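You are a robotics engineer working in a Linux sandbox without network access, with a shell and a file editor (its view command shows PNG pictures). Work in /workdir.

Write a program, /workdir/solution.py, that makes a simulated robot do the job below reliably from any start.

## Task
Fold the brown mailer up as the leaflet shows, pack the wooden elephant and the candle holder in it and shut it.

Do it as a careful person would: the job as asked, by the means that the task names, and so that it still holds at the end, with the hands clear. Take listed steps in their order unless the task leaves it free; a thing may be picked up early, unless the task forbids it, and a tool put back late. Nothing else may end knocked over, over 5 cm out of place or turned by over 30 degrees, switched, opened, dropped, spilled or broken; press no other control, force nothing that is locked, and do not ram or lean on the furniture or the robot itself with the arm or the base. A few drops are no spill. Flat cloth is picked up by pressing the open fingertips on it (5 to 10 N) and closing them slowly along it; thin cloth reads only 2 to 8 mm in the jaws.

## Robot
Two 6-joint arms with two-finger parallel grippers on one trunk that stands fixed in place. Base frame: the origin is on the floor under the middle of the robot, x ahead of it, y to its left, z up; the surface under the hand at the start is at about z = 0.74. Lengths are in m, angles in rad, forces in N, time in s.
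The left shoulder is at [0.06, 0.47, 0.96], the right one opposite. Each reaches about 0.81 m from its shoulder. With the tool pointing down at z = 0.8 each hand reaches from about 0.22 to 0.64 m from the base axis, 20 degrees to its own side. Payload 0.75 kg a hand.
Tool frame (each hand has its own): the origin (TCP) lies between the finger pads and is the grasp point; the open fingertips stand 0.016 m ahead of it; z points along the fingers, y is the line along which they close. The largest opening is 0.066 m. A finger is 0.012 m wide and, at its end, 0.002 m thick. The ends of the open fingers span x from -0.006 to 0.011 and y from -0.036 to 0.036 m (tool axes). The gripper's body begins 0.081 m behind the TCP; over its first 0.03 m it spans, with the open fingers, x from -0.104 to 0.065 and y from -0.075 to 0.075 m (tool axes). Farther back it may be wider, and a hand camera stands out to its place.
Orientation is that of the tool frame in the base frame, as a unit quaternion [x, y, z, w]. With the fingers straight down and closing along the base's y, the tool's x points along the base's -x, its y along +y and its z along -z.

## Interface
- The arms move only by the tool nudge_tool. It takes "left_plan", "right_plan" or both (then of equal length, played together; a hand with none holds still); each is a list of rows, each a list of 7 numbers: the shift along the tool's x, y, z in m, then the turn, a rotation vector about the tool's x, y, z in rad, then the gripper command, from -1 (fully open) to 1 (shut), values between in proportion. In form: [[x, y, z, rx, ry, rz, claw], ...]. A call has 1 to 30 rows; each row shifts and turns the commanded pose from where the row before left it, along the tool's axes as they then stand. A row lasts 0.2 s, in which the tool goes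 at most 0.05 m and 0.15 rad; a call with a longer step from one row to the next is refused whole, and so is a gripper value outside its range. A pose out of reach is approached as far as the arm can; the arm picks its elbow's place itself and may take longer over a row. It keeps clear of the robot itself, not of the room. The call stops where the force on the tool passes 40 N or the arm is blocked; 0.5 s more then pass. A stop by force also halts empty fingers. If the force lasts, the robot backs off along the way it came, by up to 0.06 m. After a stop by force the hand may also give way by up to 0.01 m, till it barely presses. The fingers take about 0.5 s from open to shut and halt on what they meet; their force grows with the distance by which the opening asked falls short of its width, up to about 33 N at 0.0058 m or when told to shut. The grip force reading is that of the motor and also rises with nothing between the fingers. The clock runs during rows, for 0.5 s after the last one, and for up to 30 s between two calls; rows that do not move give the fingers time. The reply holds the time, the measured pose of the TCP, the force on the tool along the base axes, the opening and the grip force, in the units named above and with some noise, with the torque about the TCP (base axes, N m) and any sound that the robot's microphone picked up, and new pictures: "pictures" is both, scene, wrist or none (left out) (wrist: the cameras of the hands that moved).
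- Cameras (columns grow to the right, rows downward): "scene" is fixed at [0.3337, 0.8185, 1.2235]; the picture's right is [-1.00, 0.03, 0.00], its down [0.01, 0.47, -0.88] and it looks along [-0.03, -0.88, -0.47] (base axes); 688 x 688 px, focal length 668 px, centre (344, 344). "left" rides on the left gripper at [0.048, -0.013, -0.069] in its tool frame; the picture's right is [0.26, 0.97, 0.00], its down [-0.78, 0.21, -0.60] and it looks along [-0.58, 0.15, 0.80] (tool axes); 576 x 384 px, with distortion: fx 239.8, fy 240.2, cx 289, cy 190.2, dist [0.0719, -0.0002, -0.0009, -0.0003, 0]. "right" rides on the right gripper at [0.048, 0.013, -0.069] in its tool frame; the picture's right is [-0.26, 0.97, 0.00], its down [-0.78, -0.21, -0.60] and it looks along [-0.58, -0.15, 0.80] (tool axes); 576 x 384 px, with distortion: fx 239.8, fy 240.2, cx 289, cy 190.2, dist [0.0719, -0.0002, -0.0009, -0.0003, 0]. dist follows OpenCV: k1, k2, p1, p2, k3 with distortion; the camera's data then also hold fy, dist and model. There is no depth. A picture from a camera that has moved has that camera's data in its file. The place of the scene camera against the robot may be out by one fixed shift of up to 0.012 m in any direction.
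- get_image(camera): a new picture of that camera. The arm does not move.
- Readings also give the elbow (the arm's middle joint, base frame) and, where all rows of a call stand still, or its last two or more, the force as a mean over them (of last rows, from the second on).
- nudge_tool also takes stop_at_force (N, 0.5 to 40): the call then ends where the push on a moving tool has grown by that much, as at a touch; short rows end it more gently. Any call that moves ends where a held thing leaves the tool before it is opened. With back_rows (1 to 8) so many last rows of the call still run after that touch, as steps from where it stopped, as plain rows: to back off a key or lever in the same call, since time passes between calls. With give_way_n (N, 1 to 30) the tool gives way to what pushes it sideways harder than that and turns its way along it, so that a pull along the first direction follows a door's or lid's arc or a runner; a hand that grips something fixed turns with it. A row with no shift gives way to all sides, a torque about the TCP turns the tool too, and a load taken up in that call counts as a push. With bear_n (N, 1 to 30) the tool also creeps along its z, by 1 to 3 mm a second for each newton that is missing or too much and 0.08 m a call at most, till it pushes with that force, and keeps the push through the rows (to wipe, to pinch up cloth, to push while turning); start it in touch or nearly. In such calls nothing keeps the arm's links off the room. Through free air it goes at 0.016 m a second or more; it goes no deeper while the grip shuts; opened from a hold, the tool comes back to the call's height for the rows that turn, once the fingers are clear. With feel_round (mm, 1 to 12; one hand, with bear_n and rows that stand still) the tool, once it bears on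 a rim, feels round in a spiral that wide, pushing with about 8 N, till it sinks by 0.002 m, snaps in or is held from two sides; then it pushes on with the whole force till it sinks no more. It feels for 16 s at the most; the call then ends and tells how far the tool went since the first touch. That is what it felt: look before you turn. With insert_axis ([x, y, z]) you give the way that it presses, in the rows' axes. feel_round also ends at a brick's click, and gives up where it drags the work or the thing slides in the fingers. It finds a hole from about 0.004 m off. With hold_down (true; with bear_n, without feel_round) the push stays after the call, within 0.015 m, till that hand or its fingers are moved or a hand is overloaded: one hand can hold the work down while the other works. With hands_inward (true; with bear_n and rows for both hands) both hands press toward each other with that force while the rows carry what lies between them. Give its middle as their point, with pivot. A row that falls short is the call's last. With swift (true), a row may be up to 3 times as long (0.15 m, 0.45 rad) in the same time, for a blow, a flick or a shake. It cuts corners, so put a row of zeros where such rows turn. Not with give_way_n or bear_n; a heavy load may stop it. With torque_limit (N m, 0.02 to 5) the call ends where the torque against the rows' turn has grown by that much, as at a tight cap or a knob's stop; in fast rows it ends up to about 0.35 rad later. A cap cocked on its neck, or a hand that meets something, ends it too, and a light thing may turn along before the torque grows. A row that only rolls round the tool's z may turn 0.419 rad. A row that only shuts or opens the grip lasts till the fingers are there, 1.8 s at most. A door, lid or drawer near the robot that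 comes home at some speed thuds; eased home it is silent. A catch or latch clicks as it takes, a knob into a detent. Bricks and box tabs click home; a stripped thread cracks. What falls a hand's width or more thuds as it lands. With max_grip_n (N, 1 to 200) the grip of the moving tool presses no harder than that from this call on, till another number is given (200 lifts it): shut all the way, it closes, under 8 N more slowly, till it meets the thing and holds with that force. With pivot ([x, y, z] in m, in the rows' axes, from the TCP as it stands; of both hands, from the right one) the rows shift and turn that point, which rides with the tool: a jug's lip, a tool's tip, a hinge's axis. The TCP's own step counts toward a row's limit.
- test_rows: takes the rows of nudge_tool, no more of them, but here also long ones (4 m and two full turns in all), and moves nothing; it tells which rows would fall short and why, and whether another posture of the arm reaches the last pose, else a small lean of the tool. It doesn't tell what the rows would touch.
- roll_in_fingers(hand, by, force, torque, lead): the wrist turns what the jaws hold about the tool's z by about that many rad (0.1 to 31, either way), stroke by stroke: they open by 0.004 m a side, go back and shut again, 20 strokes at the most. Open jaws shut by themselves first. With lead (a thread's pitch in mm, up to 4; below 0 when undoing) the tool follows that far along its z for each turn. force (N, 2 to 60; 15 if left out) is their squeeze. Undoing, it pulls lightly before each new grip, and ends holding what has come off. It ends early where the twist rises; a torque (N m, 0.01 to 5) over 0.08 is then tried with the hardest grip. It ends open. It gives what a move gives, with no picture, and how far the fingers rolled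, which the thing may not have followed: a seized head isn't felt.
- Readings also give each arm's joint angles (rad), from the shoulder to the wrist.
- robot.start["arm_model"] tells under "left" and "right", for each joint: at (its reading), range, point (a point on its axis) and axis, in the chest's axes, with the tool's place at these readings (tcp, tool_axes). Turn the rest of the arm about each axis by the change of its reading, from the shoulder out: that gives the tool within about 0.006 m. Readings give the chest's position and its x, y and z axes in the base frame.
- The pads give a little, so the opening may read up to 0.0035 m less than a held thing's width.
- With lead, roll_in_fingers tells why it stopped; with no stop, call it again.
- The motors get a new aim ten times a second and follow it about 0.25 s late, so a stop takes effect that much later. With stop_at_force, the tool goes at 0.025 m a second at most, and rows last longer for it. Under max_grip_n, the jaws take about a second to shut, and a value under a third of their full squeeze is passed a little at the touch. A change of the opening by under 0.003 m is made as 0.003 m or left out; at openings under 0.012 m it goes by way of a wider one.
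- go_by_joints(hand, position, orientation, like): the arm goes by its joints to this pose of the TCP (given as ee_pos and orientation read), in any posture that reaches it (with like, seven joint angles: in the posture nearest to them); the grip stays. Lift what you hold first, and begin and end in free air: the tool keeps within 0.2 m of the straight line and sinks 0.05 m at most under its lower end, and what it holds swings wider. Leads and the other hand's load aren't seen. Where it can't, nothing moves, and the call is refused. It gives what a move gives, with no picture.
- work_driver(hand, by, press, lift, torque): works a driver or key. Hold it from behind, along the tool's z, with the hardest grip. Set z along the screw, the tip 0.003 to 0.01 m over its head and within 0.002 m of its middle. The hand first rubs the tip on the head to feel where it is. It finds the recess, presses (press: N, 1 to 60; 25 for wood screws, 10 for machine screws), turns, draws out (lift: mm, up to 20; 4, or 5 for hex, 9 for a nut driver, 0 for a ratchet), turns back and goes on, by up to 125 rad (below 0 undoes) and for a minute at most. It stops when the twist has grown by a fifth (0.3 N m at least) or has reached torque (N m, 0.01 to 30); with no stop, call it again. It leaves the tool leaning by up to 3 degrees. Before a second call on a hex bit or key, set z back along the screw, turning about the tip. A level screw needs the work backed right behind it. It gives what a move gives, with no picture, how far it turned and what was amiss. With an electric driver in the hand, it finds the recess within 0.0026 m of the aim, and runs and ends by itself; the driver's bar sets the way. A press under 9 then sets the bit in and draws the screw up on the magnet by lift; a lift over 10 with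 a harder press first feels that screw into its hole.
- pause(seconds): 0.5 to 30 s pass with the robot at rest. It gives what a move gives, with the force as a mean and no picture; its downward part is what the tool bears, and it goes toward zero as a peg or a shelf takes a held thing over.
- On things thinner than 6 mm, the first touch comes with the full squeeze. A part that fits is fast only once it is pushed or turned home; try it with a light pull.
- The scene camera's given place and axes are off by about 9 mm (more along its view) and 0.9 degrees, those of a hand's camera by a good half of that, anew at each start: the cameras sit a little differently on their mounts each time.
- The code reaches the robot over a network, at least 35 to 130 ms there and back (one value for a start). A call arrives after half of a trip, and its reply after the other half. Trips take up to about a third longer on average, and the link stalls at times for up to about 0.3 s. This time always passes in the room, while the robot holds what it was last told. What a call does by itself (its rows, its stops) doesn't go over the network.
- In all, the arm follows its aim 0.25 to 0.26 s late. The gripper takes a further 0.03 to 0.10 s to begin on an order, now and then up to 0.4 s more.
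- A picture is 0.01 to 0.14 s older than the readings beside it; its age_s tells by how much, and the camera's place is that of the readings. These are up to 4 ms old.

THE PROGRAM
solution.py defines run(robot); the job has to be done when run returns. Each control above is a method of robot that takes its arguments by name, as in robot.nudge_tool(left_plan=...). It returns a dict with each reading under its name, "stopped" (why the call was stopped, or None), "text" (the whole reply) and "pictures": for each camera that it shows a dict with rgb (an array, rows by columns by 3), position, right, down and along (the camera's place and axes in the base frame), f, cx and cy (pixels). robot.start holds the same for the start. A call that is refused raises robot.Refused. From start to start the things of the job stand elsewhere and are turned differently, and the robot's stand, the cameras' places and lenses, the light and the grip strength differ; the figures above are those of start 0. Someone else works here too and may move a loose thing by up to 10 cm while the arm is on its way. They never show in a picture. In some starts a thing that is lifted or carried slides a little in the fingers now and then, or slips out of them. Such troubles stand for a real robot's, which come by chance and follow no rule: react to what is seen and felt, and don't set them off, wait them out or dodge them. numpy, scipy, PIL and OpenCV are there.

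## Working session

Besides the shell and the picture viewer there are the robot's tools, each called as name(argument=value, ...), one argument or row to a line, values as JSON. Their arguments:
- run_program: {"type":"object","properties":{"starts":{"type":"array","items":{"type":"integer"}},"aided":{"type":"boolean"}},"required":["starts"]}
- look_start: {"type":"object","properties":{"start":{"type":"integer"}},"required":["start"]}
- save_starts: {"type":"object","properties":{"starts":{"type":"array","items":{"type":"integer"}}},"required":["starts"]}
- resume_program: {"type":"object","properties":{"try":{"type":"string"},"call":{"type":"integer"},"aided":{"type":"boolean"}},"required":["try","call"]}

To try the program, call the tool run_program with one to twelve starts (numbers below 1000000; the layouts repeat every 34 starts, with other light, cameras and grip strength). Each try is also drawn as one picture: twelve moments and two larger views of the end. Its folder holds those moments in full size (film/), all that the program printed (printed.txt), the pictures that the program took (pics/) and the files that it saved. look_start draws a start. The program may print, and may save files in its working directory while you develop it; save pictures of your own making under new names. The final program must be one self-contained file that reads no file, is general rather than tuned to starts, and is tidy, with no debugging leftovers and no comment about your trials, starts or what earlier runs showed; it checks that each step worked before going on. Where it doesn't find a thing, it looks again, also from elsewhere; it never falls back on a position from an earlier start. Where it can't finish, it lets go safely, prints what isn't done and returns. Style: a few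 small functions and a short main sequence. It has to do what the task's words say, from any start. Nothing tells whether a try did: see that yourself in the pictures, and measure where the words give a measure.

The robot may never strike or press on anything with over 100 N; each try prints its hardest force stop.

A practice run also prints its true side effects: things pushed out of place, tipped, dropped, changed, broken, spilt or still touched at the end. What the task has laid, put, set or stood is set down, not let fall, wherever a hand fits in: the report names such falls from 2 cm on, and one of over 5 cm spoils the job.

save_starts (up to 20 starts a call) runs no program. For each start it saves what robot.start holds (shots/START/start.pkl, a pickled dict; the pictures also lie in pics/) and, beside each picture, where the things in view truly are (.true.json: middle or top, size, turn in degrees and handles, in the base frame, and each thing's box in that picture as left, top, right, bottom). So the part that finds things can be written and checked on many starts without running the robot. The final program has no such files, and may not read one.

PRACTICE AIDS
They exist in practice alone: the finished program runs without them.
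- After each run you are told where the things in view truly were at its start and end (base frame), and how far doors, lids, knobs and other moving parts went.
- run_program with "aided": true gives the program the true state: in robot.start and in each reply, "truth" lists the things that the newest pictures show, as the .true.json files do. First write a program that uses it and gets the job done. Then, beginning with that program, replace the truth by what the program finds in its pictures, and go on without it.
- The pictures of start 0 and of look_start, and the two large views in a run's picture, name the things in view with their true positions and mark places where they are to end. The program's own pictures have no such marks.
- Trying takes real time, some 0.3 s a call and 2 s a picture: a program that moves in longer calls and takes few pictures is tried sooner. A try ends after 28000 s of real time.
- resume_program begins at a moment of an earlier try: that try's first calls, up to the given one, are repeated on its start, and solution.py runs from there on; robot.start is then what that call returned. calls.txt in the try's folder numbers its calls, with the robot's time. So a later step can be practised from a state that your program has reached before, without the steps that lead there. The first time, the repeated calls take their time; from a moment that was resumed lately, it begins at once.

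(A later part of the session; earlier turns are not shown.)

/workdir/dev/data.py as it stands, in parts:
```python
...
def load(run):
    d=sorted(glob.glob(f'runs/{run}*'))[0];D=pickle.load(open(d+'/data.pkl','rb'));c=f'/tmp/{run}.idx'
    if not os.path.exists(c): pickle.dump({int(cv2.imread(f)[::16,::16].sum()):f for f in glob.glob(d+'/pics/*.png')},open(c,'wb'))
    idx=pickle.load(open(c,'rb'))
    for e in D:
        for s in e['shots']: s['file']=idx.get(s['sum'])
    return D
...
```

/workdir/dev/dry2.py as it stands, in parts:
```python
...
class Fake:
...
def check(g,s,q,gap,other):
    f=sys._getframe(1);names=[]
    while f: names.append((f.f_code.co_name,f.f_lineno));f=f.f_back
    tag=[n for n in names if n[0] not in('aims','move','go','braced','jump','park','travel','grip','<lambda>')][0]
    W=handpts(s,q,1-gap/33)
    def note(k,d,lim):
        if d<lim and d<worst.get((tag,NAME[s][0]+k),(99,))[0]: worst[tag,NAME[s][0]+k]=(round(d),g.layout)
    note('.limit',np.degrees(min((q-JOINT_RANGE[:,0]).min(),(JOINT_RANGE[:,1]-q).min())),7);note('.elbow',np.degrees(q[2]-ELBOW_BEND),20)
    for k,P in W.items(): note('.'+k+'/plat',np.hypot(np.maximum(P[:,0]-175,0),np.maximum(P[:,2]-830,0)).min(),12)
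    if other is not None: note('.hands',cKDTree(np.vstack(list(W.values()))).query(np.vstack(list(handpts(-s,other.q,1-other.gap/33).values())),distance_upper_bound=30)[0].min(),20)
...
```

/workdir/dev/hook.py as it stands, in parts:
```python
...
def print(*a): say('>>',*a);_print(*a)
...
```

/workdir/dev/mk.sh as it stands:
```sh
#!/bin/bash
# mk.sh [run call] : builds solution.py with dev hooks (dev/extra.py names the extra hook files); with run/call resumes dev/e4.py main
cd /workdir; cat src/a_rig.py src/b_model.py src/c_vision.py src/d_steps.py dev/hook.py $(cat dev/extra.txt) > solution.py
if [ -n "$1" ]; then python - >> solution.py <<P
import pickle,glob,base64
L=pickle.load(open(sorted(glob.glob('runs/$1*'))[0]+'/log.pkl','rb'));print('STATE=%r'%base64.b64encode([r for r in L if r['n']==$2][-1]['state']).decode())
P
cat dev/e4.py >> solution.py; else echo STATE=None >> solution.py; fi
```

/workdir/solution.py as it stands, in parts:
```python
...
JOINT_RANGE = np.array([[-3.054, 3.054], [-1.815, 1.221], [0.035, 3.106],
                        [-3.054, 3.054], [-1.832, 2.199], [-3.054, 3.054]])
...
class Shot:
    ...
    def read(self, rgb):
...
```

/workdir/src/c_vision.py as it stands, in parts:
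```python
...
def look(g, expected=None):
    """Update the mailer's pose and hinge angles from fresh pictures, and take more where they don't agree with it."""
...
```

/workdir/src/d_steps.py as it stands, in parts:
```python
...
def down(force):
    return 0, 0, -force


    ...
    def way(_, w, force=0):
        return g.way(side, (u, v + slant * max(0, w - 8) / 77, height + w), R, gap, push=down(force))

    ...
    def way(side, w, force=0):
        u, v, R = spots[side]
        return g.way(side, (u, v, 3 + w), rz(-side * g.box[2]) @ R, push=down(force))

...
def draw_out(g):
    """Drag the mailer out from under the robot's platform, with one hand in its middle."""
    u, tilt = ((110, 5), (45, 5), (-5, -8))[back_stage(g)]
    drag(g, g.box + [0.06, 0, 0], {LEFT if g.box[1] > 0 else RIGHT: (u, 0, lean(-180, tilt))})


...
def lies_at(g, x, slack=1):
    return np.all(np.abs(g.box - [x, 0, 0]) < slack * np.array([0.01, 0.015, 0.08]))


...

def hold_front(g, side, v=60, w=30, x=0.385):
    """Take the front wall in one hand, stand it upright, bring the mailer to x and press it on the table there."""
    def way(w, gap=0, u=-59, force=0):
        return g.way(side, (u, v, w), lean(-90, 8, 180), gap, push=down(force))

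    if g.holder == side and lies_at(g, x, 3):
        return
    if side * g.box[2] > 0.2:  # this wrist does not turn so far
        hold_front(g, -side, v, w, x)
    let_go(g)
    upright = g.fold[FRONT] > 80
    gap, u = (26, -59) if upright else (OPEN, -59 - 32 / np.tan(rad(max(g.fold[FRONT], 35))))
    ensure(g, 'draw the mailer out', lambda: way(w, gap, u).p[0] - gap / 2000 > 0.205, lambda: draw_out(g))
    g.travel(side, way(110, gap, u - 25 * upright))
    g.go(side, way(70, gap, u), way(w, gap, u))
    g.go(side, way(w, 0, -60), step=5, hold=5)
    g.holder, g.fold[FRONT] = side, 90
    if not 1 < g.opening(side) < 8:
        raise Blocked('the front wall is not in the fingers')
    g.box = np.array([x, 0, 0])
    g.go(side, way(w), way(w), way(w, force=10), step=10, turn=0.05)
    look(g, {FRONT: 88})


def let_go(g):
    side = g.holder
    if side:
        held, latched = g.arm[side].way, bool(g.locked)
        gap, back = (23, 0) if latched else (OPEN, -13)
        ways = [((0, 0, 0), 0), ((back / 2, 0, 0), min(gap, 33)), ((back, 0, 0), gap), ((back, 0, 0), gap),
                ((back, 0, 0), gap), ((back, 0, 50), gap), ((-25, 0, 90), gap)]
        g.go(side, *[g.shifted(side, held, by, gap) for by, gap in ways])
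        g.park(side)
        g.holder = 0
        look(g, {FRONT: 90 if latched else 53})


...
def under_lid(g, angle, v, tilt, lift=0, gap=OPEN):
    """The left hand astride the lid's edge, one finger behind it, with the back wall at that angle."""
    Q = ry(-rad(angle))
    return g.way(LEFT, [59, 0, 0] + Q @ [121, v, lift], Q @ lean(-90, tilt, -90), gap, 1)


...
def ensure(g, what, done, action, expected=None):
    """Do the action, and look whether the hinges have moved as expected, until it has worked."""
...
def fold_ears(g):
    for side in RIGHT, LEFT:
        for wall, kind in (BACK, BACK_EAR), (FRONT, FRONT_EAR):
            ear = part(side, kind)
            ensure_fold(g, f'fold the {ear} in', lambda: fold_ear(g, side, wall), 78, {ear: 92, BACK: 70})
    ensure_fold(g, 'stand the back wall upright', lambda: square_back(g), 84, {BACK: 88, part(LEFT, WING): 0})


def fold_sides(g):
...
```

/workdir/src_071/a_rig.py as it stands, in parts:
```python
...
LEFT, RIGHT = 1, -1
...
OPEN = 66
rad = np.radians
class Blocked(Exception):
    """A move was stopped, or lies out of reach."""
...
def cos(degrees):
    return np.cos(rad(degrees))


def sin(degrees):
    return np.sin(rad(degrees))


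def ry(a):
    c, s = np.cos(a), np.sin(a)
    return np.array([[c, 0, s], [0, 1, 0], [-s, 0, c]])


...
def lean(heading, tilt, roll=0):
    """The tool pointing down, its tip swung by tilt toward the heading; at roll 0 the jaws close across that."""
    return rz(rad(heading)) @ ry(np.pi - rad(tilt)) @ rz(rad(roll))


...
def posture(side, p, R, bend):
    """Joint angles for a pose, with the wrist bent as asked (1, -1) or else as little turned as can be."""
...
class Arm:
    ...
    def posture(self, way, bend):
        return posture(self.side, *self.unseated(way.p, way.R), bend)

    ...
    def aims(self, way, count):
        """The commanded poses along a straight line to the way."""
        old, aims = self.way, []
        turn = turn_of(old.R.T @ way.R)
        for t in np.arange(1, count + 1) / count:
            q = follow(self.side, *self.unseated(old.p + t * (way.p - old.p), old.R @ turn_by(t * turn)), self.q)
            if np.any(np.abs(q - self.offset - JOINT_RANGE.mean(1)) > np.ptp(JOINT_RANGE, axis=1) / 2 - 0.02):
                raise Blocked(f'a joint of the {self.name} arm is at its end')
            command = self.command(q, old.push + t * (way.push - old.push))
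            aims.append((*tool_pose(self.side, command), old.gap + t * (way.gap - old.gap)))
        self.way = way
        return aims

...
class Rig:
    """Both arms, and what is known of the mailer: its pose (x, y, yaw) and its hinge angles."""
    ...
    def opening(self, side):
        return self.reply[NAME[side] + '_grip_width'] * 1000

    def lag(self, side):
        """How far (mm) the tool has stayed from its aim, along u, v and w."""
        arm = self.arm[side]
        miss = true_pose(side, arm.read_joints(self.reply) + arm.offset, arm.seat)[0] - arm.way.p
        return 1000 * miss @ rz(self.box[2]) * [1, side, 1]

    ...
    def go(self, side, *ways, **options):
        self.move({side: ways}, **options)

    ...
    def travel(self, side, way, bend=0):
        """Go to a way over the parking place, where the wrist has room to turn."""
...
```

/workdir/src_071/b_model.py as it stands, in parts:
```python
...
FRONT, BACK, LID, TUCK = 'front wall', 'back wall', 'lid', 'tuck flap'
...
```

```bash
cd /workdir; python - <<'E'
s=open('dev/dry2.py').read()
s=s.replace("note('.limit',np.degrees(min((q-JOINT_RANGE[:,0]).min(),(JOINT_RANGE[:,1]-q).min())),7)","[note(f'.limit{j+1}'+'-+'[int(q[j]>JOINT_RANGE[j].mean())],np.degrees(min(q[j]-JOINT_RANGE[j,0],JOINT_RANGE[j,1]-q[j])),12) for j in range(6)]")
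open('dev/dry2.py','w').write(s)
E
python dev/dry2.py full 5 | grep -v hands; grep -n "" solution.py | sed -n '1001,1008p;1047,1052p' | cut -c1-170; grep -h '^cal' runs/07[0-4]*/out.txt | sed 's/.*warp [^]]*\] //' | sort -u | head -30
```

```text
calls 532
crease_back 981 l.limit2+ (10, 5)
crease_back 983 l.limit5- (11, 5)
crease_back 984 l.limit5- (11, 5)
raise_front 1005 l.limit6+ (3, 5)
raise_front 1007 l.limit6+ (10, 5)
square_back 1047 l.limit5- (11, 5)
square_back 1050 l.limit5- (5, 5)
square_back 1051 l.limit5- (5, 5)
shut 1265 l.elbow (17, 5)
1001:        g.travel(LEFT, by_ear(0, 170, 70), -1)
1002:        if g.fold[FRONT] < 12:
1003:            g.go(LEFT, by_ear(0, 165, 12), by_ear(0, 155, 1), by_ear(0, 125, 1), by_ear(0, 110, 5))
1004:            g.go(LEFT, *[by_ear(0, 101, 9, gap) for gap in (44, 36, 28, 20, 12, 4, 0)], hold=3)
1005:            g.go(LEFT, *[by_ear(a, 101, 9, 0) for a in range(4, 41, 4)])
1006:            g.wait(2)
1007:            g.go(LEFT, *[by_ear(a, 101, 9, 0) for a in (35, 28, 22)], by_ear(20, 103, 6, 20), by_ear(20, 150, 35, 30))
1008:        g.go(LEFT, under(0, 165, 20), *[under(0, v, 2) for v in (150, 105, 90, 78)])
1047:    g.travel(LEFT, way(start, 190, -10), -1)
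1048:    g.go(LEFT, way(start, 72, -10), *map(way, np.linspace(start + 5, 96, 3)))
1049:    g.go(LEFT, *[way(96, 86, -2, gap) for gap in (66, 50, 35, 20, 8, 0)], hold=8)
1050:    g.go(LEFT, way(92, 86, -2, 20), way(88, 86, -2, 50), way(84, 86, -6), way(84, 210, -30))
1051:    g.park(LEFT)
1052:
[ 0.   0.5 -0.4  1.7 -2.   2.1] [-0.6  0.4 -0.8  0.2  1.9 -2.6]
[ 0.   0.5 -0.6  1.5 -2.   2. ] [-0.8  0.4 -0.9  0.2  1.8 -2.6]
[ 0.1  0.5 -0.4  1.6 -2.   2.1] [-0.6  0.4 -0.9  0.2  2.  -2.6]
[ 0.3  0.2  0.1 -1.1 -1.3  0.2] [-0.7 -0.1  0.6  2.4 -1.7 -2.5]
[ 0.4  0.3 -0.7 -2.   1.3 -0.5] [ 0.  -0.2 -0.1  0.8 -0.5  2.6]
[ 0.7  0.2 -0.5 -2.1  1.7  0.8] [-0.1  0.2  0.  -0.2  2.1  0.7]
[ 0.7  0.3 -0.  -0.6 -2.2 -0.2] [-1.   0.1 -0.3  0.8  2.7  2.1]
[ 1.   0.6 -0.6 -2.9 -1.1 -3.9] [-0.4 -0.6  0.1  0.3 -0.9  2.7]
[ 1.1  0.1 -0.4 -3.7 -0.2 -2.1] [-0.2  0.3  0.2  0.5 -0.5 -3.2]
[ 1.1  0.1 -0.4 -3.7 -0.2 -2.2] [-0.2  0.3  0.1  0.5 -0.5 -3.2]
[ 1.3  0.9 -0.6 -2.7  0.1 -0.8] [ 2.   0.7 -0.7 -7.2  2.4  0.8]
[-0.1  0.4 -0.   0.7 -1.8  3. ] [-1.3  0.4  0.3  3.  -0.4 -2.9]
[-0.2  0.2 -0.2  0.  -0.2  1.8] [-0.2  0.2  0.2  1.1 -1.2 -0.9]
[-0.3  0.3 -0.3 -0.5  0.6 -1.2] [ 0.6  0.3  0.2 -0.8 -2.4  1.7]
[-0.4  0.2  0.   0.5  1.3  2.4] [ 0.   0.4 -0.4  0.2  0.4  0.2]
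[-0.4  0.3  0.1  2.  -0.8  3.2] [-1.8  0.3  0.   4.4  1.8 -3. ]
[-0.6  0.3  0.1  0.7  0.2  0.2] [ 0.8  0.5 -0.  -2.2 -1.  -0.8]
[-0.7 -0.  -0.2  2.7  0.8 -0.4] [ 1.  -0.2 -0.3 -4.4  1.5  1.2]
[-0.8 -0.1 -0.3  2.4 -0.2 -2.1] [ 0.9  0.1  0.1 -2.8 -2.1 -2.1]
[-0.9 -0.  -0.3  3.5  1.9  4.4] [ 1.1  0.  -0.3 -4.7  1.5  2.8]
[-0.9 -0.1 -0.3  2.4 -0.2 -2.1] [ 0.9  0.1  0.  -2.8 -2.  -2.1]
[-1.2  0.5  0.2  4.3 -0.1 -1.2] [ 1.4  0.6  0.1 -6.  -0.8  2.1]
[-1.8  0.1 -0.1  4.1 -0.1 -1.3] [ 1.6  1.  -0.5 -6.5 -0.9  1.9]
```

```bash
cd /workdir; cat > /tmp/s.py <<'E'
import os,numpy as np,pickle
os.chdir('/workdir');exec(''.join(open(f'src/{f}.py').read() for f in('a_rig','b_model','c_vision','d_steps')))
class F: start=pickle.load(open('shots/0/start.pkl','rb'))
g=Rig(F);np.set_printoptions(precision=0,suppress=True,linewidth=200)
def mg(w): q=g.arm[1].posture(w,-1);return np.degrees(np.minimum(q-JOINT_RANGE[:,0],JOINT_RANGE[:,1]-q))[3:],round(np.degrees(q[4]))
for box in([.378,0,0],[.37,-.015,.08],[.388,.015,-.08]):
  g.box=np.array(box);print(box)
  for k in .3,.45,.6,.8:
    def by_ear(a, v, w, gap=44):
        Q = ry(rad(a))
        return g.way(LEFT, [-59, 0, 1.5] + Q @ [-38, v, w], Q @ lean(-90, 47, -90) @ ry(rad(-k * a)), gap, 1)
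    print(' ear',k,*[mg(by_ear(a,101,9,0)) for a in(0,20,30,36,40)])
for box in([.39,0,0],[.38,-.015,.08],[.40,.015,-.08],[.40,.015,.08],[.38,-.015,-.08]):
  g.box=np.array(box);print(box)
  for t in 112,107,102:
    print(' sq',t,*[mg(under_lid(g,a,v,np.interp(a,[50,90],[90,t]),l,gp))[0][1].round() for a,v,l,gp in((63,190,-10,66),(63,72,-10,66),(80,72,0,66),(96,72,0,66),(96,86,-2,0),(88,86,-2,50),(84,86,-6,66),(84,150,-18,66),(84,210,-30,66))])
E
python /tmp/s.py
```

```text
[0.378, 0, 0]
 ear 0.3 (array([111.,  69.,  62.]), -36) (array([90., 65., 30.]), -40) (array([81., 61., 16.]), -44) (array([77., 58.,  8.]), -47) (array([74., 56.,  3.]), -49)
 ear 0.45 (array([111.,  69.,  62.]), -36) (array([95., 67., 33.]), -38) (array([86., 66., 19.]), -39) (array([81., 65., 10.]), -40) (array([78., 63.,  4.]), -41)
 ear 0.6 (array([111.,  69.,  62.]), -36) (array([100.,  70.,  37.]), -35) (array([92., 71., 22.]), -34) (array([86., 71., 12.]), -34) (array([82., 71.,  6.]), -34)
 ear 0.8 (array([111.,  69.,  62.]), -36) (array([109.,  73.,  43.]), -32) (array([102.,  77.,  29.]), -28) (array([96., 79., 18.]), -25) (array([89., 81.,  9.]), -24)
[0.37, -0.015, 0.08]
 ear 0.3 (array([125.,  72.,  66.]), -33) (array([102.,  68.,  33.]), -36) (array([92., 65., 18.]), -40) (array([87., 63., 10.]), -42) (array([84., 61.,  5.]), -44)
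 ear 0.45 (array([125.,  72.,  66.]), -33) (array([107.,  71.,  37.]), -34) (array([98., 70., 21.]), -35) (array([92., 69., 12.]), -36) (array([88., 68.,  6.]), -37)
 ear 0.6 (array([125.,  72.,  66.]), -33) (array([114.,  74.,  41.]), -31) (array([104.,  75.,  25.]), -30) (array([98., 76., 15.]), -29) (array([93., 76.,  7.]), -29)
 ear 0.8 (array([125.,  72.,  66.]), -33) (array([124.,  77.,  48.]), -28) (array([117.,  82.,  34.]), -23) (array([109.,  84.,  22.]), -21) (array([101.,  86.,  11.]), -19)
[0.388, 0.015, -0.08]
 ear 0.3 (array([97., 66., 57.]), -39) (array([78., 60., 27.]), -45) (array([71., 56., 14.]), -49) (array([68., 53.,  7.]), -52) (array([66., 51.,  2.]), -54)
 ear 0.45 (array([97., 66., 57.]), -39) (array([83., 63., 30.]), -42) (array([75., 61., 16.]), -44) (array([71., 60.,  8.]), -45) (array([69., 58.,  3.]), -47)
 ear 0.6 (array([97., 66., 57.]), -39) (array([87., 66., 34.]), -39) (array([80., 66., 20.]), -39) (array([76., 66., 10.]), -39) (array([72., 66.,  4.]), -39)
 ear 0.8 (array([97., 66., 57.]), -39) (array([95., 70., 39.]), -35) (array([89., 73., 25.]), -32) (array([83., 75., 15.]), -30) (array([78., 75.,  7.]), -30)
[0.39, 0, 0]
 sq 112 13.0 23.0 17.0 18.0 17.0 15.0 15.0 10.0 5.0
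 sq 107 15.0 24.0 20.0 21.0 20.0 18.0 18.0 13.0 8.0
 sq 102 16.0 26.0 22.0 23.0 22.0 21.0 21.0 16.0 11.0
[0.38, -0.015, 0.08]
 sq 112 16.0 25.0 20.0 22.0 21.0 19.0 19.0 14.0 9.0
 sq 107 17.0 27.0 23.0 24.0 24.0 21.0 21.0 16.0 12.0
 sq 102 19.0 28.0 25.0 26.0 26.0 24.0 24.0 19.0 15.0
[0.4, 0.015, -0.08]
 sq 112 10.0 19.0 13.0 13.0 11.0 10.0 11.0 5.0 -0.0
 sq 107 11.0 21.0 16.0 16.0 15.0 14.0 14.0 9.0 4.0
 sq 102 13.0 22.0 19.0 19.0 18.0 17.0 17.0 12.0 7.0
[0.4, 0.015, 0.08]
 sq 112 14.0 23.0 18.0 19.0 18.0 16.0 16.0 11.0 7.0
 sq 107 15.0 25.0 21.0 22.0 21.0 19.0 19.0 14.0 10.0
 sq 102 17.0 26.0 23.0 24.0 23.0 22.0 22.0 17.0 13.0
[0.38, -0.015, -0.08]
 sq 112 12.0 22.0 16.0 16.0 15.0 13.0 13.0 8.0 3.0
 sq 107 14.0 23.0 19.0 19.0 18.0 16.0 17.0 12.0 7.0
 sq 102 15.0 25.0 21.0 22.0 21.0 20.0 20.0 15.0 10.0
```

```bash
cd /workdir; python - <<'E'
def rep(a,b,n=1):
    global s
    assert s.count(a)==n,(a,s.count(a));s=s.replace(a,b)
p='src/a_rig.py';s=open(p).read()
rep('''            if np.any(np.abs(q - self.offset - JOINT_RANGE.mean(1)) > np.ptp(JOINT_RANGE, axis=1) / 2 - 0.02):
                raise Blocked(f'a joint of the {self.name} arm is at its end')
            command = self.command(q, old.push + t * (way.push - old.push))
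''','''            beyond = q - np.clip(q, *(JOINT_RANGE + [0.025, -0.025]).T + self.offset)
            if np.any(np.abs(beyond) > [0, 0, 0, 0, 0, 0.15]):  # the tool may do with a little less roll
                raise Blocked(f'a joint of the {self.name} arm is at its end')
            command = self.command(q - beyond, old.push + t * (way.push - old.push))
''')
open(p,'w').write(s)
p='src/d_steps.py';s=open(p).read()
rep("way(84, 86, -6), way(84, 210, -30))","way(84, 86, -6), under_lid(g, 84, 210, 92, -30))")
i=s.index("def hold_front");j=s.index("def let_go")
s=s[:i]+'''def hold_front(g, side, v=60, w=30, x=0.385):
    """Take the front wall in one hand, stand it upright, bring the mailer to x and press it on the table there."""
    def way(w, gap=0, u=-59, force=0):
        return g.way(side, (u, v, w), lean(-90, 8, 180), gap, push=down(force))

    if g.holder != side or not lies_at(g, x, 3):
        if side * g.box[2] > 0.2:  # this wrist does not turn so far
            hold_front(g, -side, v, w, x)
        let_go(g)
        slope = np.clip(g.fold[FRONT], 35, 90)
        gap, u, back = (26, -59, 25) if slope > 80 else (OPEN, -59 - 32 * cos(slope) / sin(slope), 0)
        ensure(g, 'draw the mailer out', lambda: way(w, gap, u).p[0] - gap / 2000 > 0.205, lambda: draw_out(g))
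        g.travel(side, way(110, gap, u - back))
        g.go(side, way(70, gap, u), way(max(12, w - 61 * (1 - sin(slope))), gap, u))
    elif g.fold[FRONT] < 85:
        g.go(side, way(w), way(w, 14), hold=4)
    else:
        return
    g.go(side, way(w, 0, -60), step=5, hold=5)
    g.holder, g.fold[FRONT] = side, 90
    if not 1 < g.opening(side) < 8:
        raise Blocked('the front wall is not in the fingers')
    g.box = np.array([x, 0, 0])
    g.go(side, way(w), way(w), way(w, force=10), step=10, turn=0.05)
    look(g, {FRONT: 88})


'''+s[j:]
open(p,'w').write(s)
E
cat > dev/e4.py <<'E'
def main(g):
    hold_front(g,RIGHT);hold_front(g,RIGHT)
    fold_ears(g);fold_sides(g)
E
python dev/dry2.py full 5 | grep -v hands; dev/mk.sh 074_start19 411
```

```text
calls 532
crease_back 985 l.limit2+ (10, 5)
crease_back 987 l.limit5- (11, 5)
crease_back 988 l.limit5- (11, 5)
raise_front 1009 l.limit6+ (3, 5)
raise_front 1011 l.limit6+ (10, 5)
square_back 1051 l.limit5- (11, 5)
shut 1269 l.elbow (17, 5)
```

resume_program(
  try="074_start19",
  call=411,
  aided=true,
)

```text
start 19: the program ran to its end; ended at 999 s after 181 calls; force stops 0; side effects: gift box front is still touched; picture: runs/075_start19/film.png
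truly, at the start (base frame, m): brown mailer middle [0.267, -0.023, 0.741], turned -125.0 degrees; wooden elephant middle [0.352, 0.285, 0.748], turned -19.0 degrees; brown mailer inside top [0.27, -0.025, 0.743], turned -125.0 degrees; candle holder middle [0.338, -0.356, 0.75], turned -96.0 degrees; brown mailer right lid wing middle [0.354, -0.21, 0.741], turned to 0.0 degrees (shut 90.0, open 0.0); brown mailer right back ear middle [0.273, -0.168, 0.741], turned to 0.0 degrees (shut 90.0, open 0.0); brown mailer lid middle [0.413, -0.124, 0.741], turned to -0.0 degrees (shut 90.0, open 0.0); brown mailer tuck flap middle [0.482, -0.172, 0.741], turned to -0.0 degrees (shut 90.0, open 0.0); brown mailer back wall middle [0.341, -0.074, 0.741], turned to -0.0 degrees (shut 90.0, open 0.0); brown mailer left front ear middle [0.261, 0.123, 0.741], turned to -0.0 degrees (shut 90.0, open 0.0); brown mailer left outer wall middle [0.338, 0.079, 0.741], turned to -0.0 degrees (shut 90.0, open 0.0); brown mailer left wall top middle [0.357, 0.107, 0.741], turned to 0.0 degrees (shut 90.0, open 0.0); brown mailer right outer wall middle [0.196, -0.124, 0.741], turned to -0.0 degrees (shut 90.0, open 0.0); brown mailer front wall middle [0.194, 0.028, 0.741], turned to 0.0 degrees (shut 90.0, open 0.0); brown mailer right wall top middle [0.177, -0.152, 0.741], turned to 0.0 degrees (shut 90.0, open 0.0); brown mailer left inner wall middle [0.376, 0.134, 0.741], turned to 0.0 degrees (shut 90.0, open 0.0)
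truly, at the end (base frame, m): brown mailer middle [0.382, 0.002, 0.742], turned -89.0 degrees; brown mailer inside top [0.386, 0.002, 0.743], turned -89.0 degrees; candle holder middle [0.31, -0.45, 0.75], turned -96.0 degrees; brown mailer left inner wall middle [0.38, 0.088, 0.773], turned to 91.8 degrees (shut 90.0, open 0.0); brown mailer front wall middle [0.323, 0.001, 0.772], turned to 90.1 degrees (shut 90.0, open 0.0); brown mailer left wall top middle [0.38, 0.092, 0.803], turned to 87.5 degrees (shut 90.0, open 0.0); brown mailer left outer wall middle [0.38, 0.095, 0.772], turned to 89.5 degrees (shut 90.0, open 0.0); brown mailer left back ear middle [0.413, 0.093, 0.771], turned to 89.5 degrees (shut 90.0, open 0.0); brown mailer back wall middle [0.441, 0.003, 0.772], turned to 89.4 degrees (shut 90.0, open 0.0); brown mailer left lid wing middle [0.441, 0.107, 0.861], turned to -2.9 degrees (shut 90.0, open 0.0); brown mailer lid middle [0.441, 0.003, 0.86], turned to 0.5 degrees (shut 90.0, open 0.0); brown mailer right front ear middle [0.351, -0.089, 0.771], turned to 89.5 degrees (shut 90.0, open 0.0); brown mailer right inner wall middle [0.383, -0.084, 0.773], turned to 91.6 degrees (shut 90.0, open 0.0); brown mailer right wall top middle [0.383, -0.088, 0.803], turned to 87.7 degrees (shut 90.0, open 0.0); brown mailer right outer wall middle [0.383, -0.092, 0.772], turned to 89.5 degrees (shut 90.0, open 0.0); brown mailer right back ear middle [0.416, -0.088, 0.771], turned to 89.5 degrees (shut 90.0, open 0.0)
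truly, parts that move: brown mailer right lid wing turns from 90 (shut) to 0 (open) degrees: 0 at the start, 0 to 0.1 on the way, 0.1 at the end; brown mailer right back ear turns from 90 (shut) to 0 (open) degrees: 0 at the start, -37.8 to 172 on the way, 89.5 at the end; brown mailer lid turns from 90 (shut) to 0 (open) degrees: -0 at the start, -0.3 to 6.4 on the way, 0.5 at the end; brown mailer tuck flap turns from 90 (shut) to 0 (open) degrees: -0 at the start, -0 to 0.1 on the way, 0 at the end; brown mailer back wall turns from 90 (shut) to 0 (open) degrees: -0 at the start, -0 to 151.1 on the way, 89.4 at the end; brown mailer left front ear turns from 90 (shut) to 0 (open) degrees: -0 at the start, -0 to 144.9 on the way, 89.5 at the end; brown mailer left outer wall turns from 90 (shut) to 0 (open) degrees: -0 at the start, -0 to 90.4 on the way, 89.5 at the end; brown mailer left wall top turns from 90 (shut) to 0 (open) degrees: 0 at the start, -0.1 to 90.1 on the way, 87.5 at the end
```

```bash
cd /workdir; d=$(ls -d runs/* | tail -1); echo $d; grep 'hold_front\|look q\|roll_side.*||.*=\|>>\|real' $d/all.txt | sed 's/  */ /g' | cut -c1-150
```

```text
runs/075_start19
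#412 hold_front:868 || 
#413 hold_front:868 || 
#414 hold_front:869 |r e[0 1 2] F[2 2 3] w66 || 
#415 hold_front:874 |r e[0 1 1] F[-7 -8 2] w4 || F=81
#416 hold_front:879 |r e[-1 -2 -3] F[4 6 0] w4 || 
#423 look q96 388 -1 0 F=83
#424 hold_front:871 |r e[1 1 2] F[-3 -4 -2] w14 || F=64
#425 hold_front:874 |r e[1 1 1] F[ 8 9 -1] w2 || F=86 lbe=-13
#426 hold_front:879 |r e[ 0 -2 -1] F[4 7 0] w2 || 
#434 look q95 385 -2 0 F=89
#452 look q97 385 -3 0 tilt 2 B=61 lbe=98
#468 look q97 385 -3 0 tilt 2 lfe=86
#482 look q97 383 -1 1 tilt 2 B=85 lw=-3
#500 look q90 383 -2 0 lo=50 lt=44
#504 roll_side:1099 |l e[-4 -3 5] F[-6 8 4] w38 || lfe=90 lbe=92 lo=90 lt=88 li=62
#505 roll_side:1099 |l e[-2 -2 0] F[-5 9 4] w36 || li=65
#506 roll_side:1101 |l e[-1 1 0] F[ 3 -4 0] w17 stopped in row 4 (left hand): the held thing left the tool; the commanded pose is now the measured one
#508 roll_side:1103 |l e[-1 0 -1] F[ 3 -8 0] w8 || li=111
#510 roll_side:1105 |l e[-1 0 -1] F[-5 8 14] w9 || lt=79 li=102
#513 roll_side:1108 |l e[-5 2 -3] F[-9 6 26] w0 heard: click, click || B=88 lt=89 li=92
#524 look q93 383 -1 0 lo=82 lt=97/88 li=89/92
#537 look q93 384 -1 0 F=90
#538 hold_front:868 || 
#539 hold_front:868 || 
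#540 hold_front:868 |l e[ 0 -2 1] F[-6 8 0] w26 || 
#541 hold_front:869 |l e[-2 -1 -1] F[ 1 -1 2] w26 || 
#542 hold_front:874 |l e[-1 -1 -1] F[ 4 -4 2] w2 || 
#543 hold_front:879 |l e[-2 -1 -2] F[ 1 -5 9] w2 || 
#550 look q97 386 0 0 F=90
#568 look q90 386 1 0 ro=50 rt=50
#572 roll_side:1099 |r e[-4 3 4] F[-5 -9 4] w40 || rbe=94 ro=90 rt=99 ri=51
#573 roll_side:1099 |r e[-2 2 1] F[-5 -8 3] w36 || ri=56
#574 roll_side:1101 |r e[-1 -1 0] F[ 1 -1 0] w17 stopped in row 4 (right hand): the held thing left the tool; the commanded pose is now the measured o
#576 roll_side:1103 |r e[-1 -1 0] F[ 2 4 -2] w8 || ri=110
#578 roll_side:1105 |r e[-1 0 1] F[ -9 -14 20] w9 heard: click, click || rt=80 ri=100
#581 roll_side:1108 |r e[-3 -1 -1] F[-9 -9 28] w0 || rt=88 ri=92
#592 look q92 387 2 1 ro=82 rt=97/88 ri=89/92
real time 1875 sim [998.9]
```

```bash
cd /workdir; python - <<'E'
def rep(a,b,n=1):
    global s
    assert s.count(a)==n,(a,s.count(a));s=s.replace(a,b)
p='src/d_steps.py';s=open(p).read()
rep("        g.go(side, way(w), way(w, 14), hold=4)\n","        g.go(side, way(w - 4, 14), hold=4)\n")
rep('''    g.go(side, way(w), way(w), way(w, force=10), step=10, turn=0.05)
''','''    g.go(side, way(w), way(w), way(w - 4), way(w - 8), step=10, turn=0.05, hold=2)
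    met = w - 8 + g.lag(side)[2]  # the wall may have crept up between the fingers
    g.go(side, way(met + 2, force=6), way(met, force=9))
''')
open(p,'w').write(s)
E
cat > dev/e4.py <<'E'
def main(g):
    fold_ears(g);fold_sides(g)
E
dev/mk.sh 074_start19 411
```

```text
(no output)
```

resume_program(
  try="074_start19",
  call=411,
  aided=true,
)

```text
start 19: the program ran to its end; ended at 997 s after 182 calls; force stops 0; side effects: gift box front is still touched; picture: runs/076_start19/film.png
truly, at the start (base frame, m): brown mailer middle [0.267, -0.023, 0.741], turned -125.0 degrees; wooden elephant middle [0.352, 0.285, 0.748], turned -19.0 degrees; brown mailer inside top [0.27, -0.025, 0.743], turned -125.0 degrees; candle holder middle [0.338, -0.356, 0.75], turned -96.0 degrees; brown mailer right lid wing middle [0.354, -0.21, 0.741], turned to 0.0 degrees (shut 90.0, open 0.0); brown mailer right back ear middle [0.273, -0.168, 0.741], turned to 0.0 degrees (shut 90.0, open 0.0); brown mailer lid middle [0.413, -0.124, 0.741], turned to -0.0 degrees (shut 90.0, open 0.0); brown mailer tuck flap middle [0.482, -0.172, 0.741], turned to -0.0 degrees (shut 90.0, open 0.0); brown mailer back wall middle [0.341, -0.074, 0.741], turned to -0.0 degrees (shut 90.0, open 0.0); brown mailer left front ear middle [0.261, 0.123, 0.741], turned to -0.0 degrees (shut 90.0, open 0.0); brown mailer left outer wall middle [0.338, 0.079, 0.741], turned to -0.0 degrees (shut 90.0, open 0.0); brown mailer left wall top middle [0.357, 0.107, 0.741], turned to 0.0 degrees (shut 90.0, open 0.0); brown mailer right outer wall middle [0.196, -0.124, 0.741], turned to -0.0 degrees (shut 90.0, open 0.0); brown mailer front wall middle [0.194, 0.028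, 0.741], turned to 0.0 degrees (shut 90.0, open 0.0); brown mailer right wall top middle [0.177, -0.152, 0.741], turned to 0.0 degrees (shut 90.0, open 0.0); brown mailer left inner wall middle [0.376, 0.134, 0.741], turned to 0.0 degrees (shut 90.0, open 0.0)
truly, at the end (base frame, m): brown mailer middle [0.384, 0.002, 0.742], turned -89.0 degrees; brown mailer inside top [0.388, 0.002, 0.743], turned -89.0 degrees; candle holder middle [0.31, -0.45, 0.75], turned -96.0 degrees; brown mailer left inner wall middle [0.382, 0.088, 0.773], turned to 91.7 degrees (shut 90.0, open 0.0); brown mailer left wall top middle [0.382, 0.092, 0.803], turned to 87.6 degrees (shut 90.0, open 0.0); brown mailer left outer wall middle [0.382, 0.096, 0.772], turned to 89.5 degrees (shut 90.0, open 0.0); brown mailer front wall middle [0.325, 0.001, 0.772], turned to 90.0 degrees (shut 90.0, open 0.0); brown mailer left back ear middle [0.415, 0.093, 0.771], turned to 89.5 degrees (shut 90.0, open 0.0); brown mailer back wall middle [0.443, 0.003, 0.772], turned to 89.4 degrees (shut 90.0, open 0.0); brown mailer left lid wing middle [0.443, 0.108, 0.861], turned to -3.0 degrees (shut 90.0, open 0.0); brown mailer lid middle [0.444, 0.003, 0.86], turned to 0.3 degrees (shut 90.0, open 0.0); brown mailer right front ear middle [0.353, -0.089, 0.771], turned to 89.5 degrees (shut 90.0, open 0.0); brown mailer right inner wall middle [0.386, -0.084, 0.773], turned to 91.9 degrees (shut 90.0, open 0.0); brown mailer right wall top middle [0.386, -0.088, 0.803], turned to 87.4 degrees (shut 90.0, open 0.0); brown mailer right outer wall middle [0.386, -0.091, 0.772], turned to 89.5 degrees (shut 90.0, open 0.0); brown mailer right back ear middle [0.419, -0.087, 0.771], turned to 89.5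 degrees (shut 90.0, open 0.0)
truly, parts that move: brown mailer right lid wing turns from 90 (shut) to 0 (open) degrees: 0 at the start, 0 to 0.1 on the way, 0.1 at the end; brown mailer right back ear turns from 90 (shut) to 0 (open) degrees: 0 at the start, 0 to 101 on the way, 89.5 at the end; brown mailer lid turns from 90 (shut) to 0 (open) degrees: -0 at the start, -0 to 4.2 on the way, 0.3 at the end; brown mailer tuck flap turns from 90 (shut) to 0 (open) degrees: -0 at the start, -0 to 0.1 on the way, 0 at the end; brown mailer back wall turns from 90 (shut) to 0 (open) degrees: -0 at the start, -0 to 92.3 on the way, 89.4 at the end; brown mailer left front ear turns from 90 (shut) to 0 (open) degrees: -0 at the start, -0 to 145 on the way, 89.5 at the end; brown mailer left outer wall turns from 90 (shut) to 0 (open) degrees: -0 at the start, -0 to 90.4 on the way, 89.5 at the end; brown mailer left wall top turns from 90 (shut) to 0 (open) degrees: 0 at the start, 0 to 92.9 on the way, 87.6 at the end
```

```bash
cd /workdir; d=$(ls -d runs/* | tail -1); echo $d; grep 'hold_front.*|[lr] \|look q\|roll_side.*||.*=\|>>\|real' $d/all.txt | sed 's/  */ /g' | cut -c1-130
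```

```text
runs/076_start19
#414 hold_front:869 |r e[-1 1 2] F[2 2 3] w66 || 
#415 hold_front:874 |r e[0 0 0] F[-6 -7 1] w4 || F=82
#416 hold_front:879 |r e[2 2 5] F[ 0 -2 9] w4 || 
#417 hold_front:881 |r e[ 1 0 -1] F[-1 -1 6] w4 || 
#424 look q95 391 0 0 F=83
#440 look q96 391 0 -1 B=63 lbe=99
#441 hold_front:871 |r e[1 0 0] F[-8 -8 2] w14 || F=66
#442 hold_front:874 |r e[1 0 1] F[ 8 9 -4] w2 || F=84 B=67
#443 hold_front:879 |r e[0 1 1] F[0 1 4] w2 || F=88
#444 hold_front:881 |r e[-1 -1 -2] F[ 3 5 11] w2 || 
#452 look q96 385 1 1 F=89
#468 look q97 385 1 1 lfe=85
#482 look q98 385 1 1 B=87 lw=-3
#500 look q92 384 1 1 lo=50 lt=45
#504 roll_side:1101 |l e[-4 -3 4] F[-4 8 4] w40 || lfe=90 lbe=90 lo=89 lt=92 li=58
#505 roll_side:1101 |l e[-2 -1 1] F[-5 8 4] w36 || li=63
#506 roll_side:1103 |l e[-1 -2 1] F[ 1 -3 -1] w15 stopped in row 4 (left hand): the held thing left the tool; the commanded pose i
#508 roll_side:1105 |l e[-1 0 0] F[ 4 -9 0] w8 || li=108
#510 roll_side:1107 |l e[-1 0 -1] F[-4 2 12] w9 heard: click, click || B=88 lt=80 li=100
#513 roll_side:1110 |l e[-3 3 -3] F[-8 6 26] w0 || lt=89 li=92
#524 look q93 385 1 0 lo=82 lt=99/88 li=87/92
#537 look q93 385 1 0 F=90
#540 hold_front:868 |l e[ 0 -2 1] F[-5 10 0] w26 || 
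#541 hold_front:869 |l e[0 0 3] F[ 2 -3 4] w26 || 
#542 hold_front:874 |l e[1 0 3] F[0 0 3] w2 || 
#543 hold_front:879 |l e[ 2 -3 10] F[-4 6 16] w2 || 
#544 hold_front:881 |l e[0 0 0] F[-2 1 8] w2 || 
#551 look q96 389 1 0 F=90
#569 look q90 389 1 0 ro=50 rt=50
#573 roll_side:1101 |r e[-4 3 5] F[-5 -7 4] w39 || rfe=90 rbe=94 ro=90 rt=99 ri=51
#574 roll_side:1101 |r e[-2 2 1] F[-5 -8 5] w34 || ri=56
#575 roll_side:1103 |r e[-1 -1 1] F[0 0 0] w16 stopped in row 4 (right hand): the held thing left the tool; the commanded pose is 
#579 roll_side:1107 |r e[0 1 2] F[ -7 -12 18] w9 heard: click, click || rt=80 ri=100
#582 roll_side:1110 |r e[-4 -1 -1] F[-9 -7 29] w0 || rt=88 ri=92
#593 look q90 389 2 1 ro=81 rt=96/87 ri=90
real time 914 sim [996.5]
```

```bash
cd /workdir; ls; wc -l src/*.py; cat dev/mk.sh
```

```text
dev
pics
runs
shots
solution.py
src
src_070
src_071
start0
tab.py
  375 src/a_rig.py
   53 src/b_model.py
  341 src/c_vision.py
  595 src/d_steps.py
 1364 total
#!/bin/bash
# mk.sh [run call] : builds solution.py with dev hooks (dev/extra.py names the extra hook files); with run/call resumes dev/e4.py main
cd /workdir; cat src/a_rig.py src/b_model.py src/c_vision.py src/d_steps.py dev/hook.py $(cat dev/extra.txt) > solution.py
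if [ -n "$1" ]; then python - >> solution.py <<P
import pickle,glob,base64
L=pickle.load(open(sorted(glob.glob('runs/$1*'))[0]+'/log.pkl','rb'));print('STATE=%r'%base64.b64encode([r for r in L if r['n']==$2][-1]['state']).decode())
P
cat dev/e4.py >> solution.py; else echo STATE=None >> solution.py; fi
```

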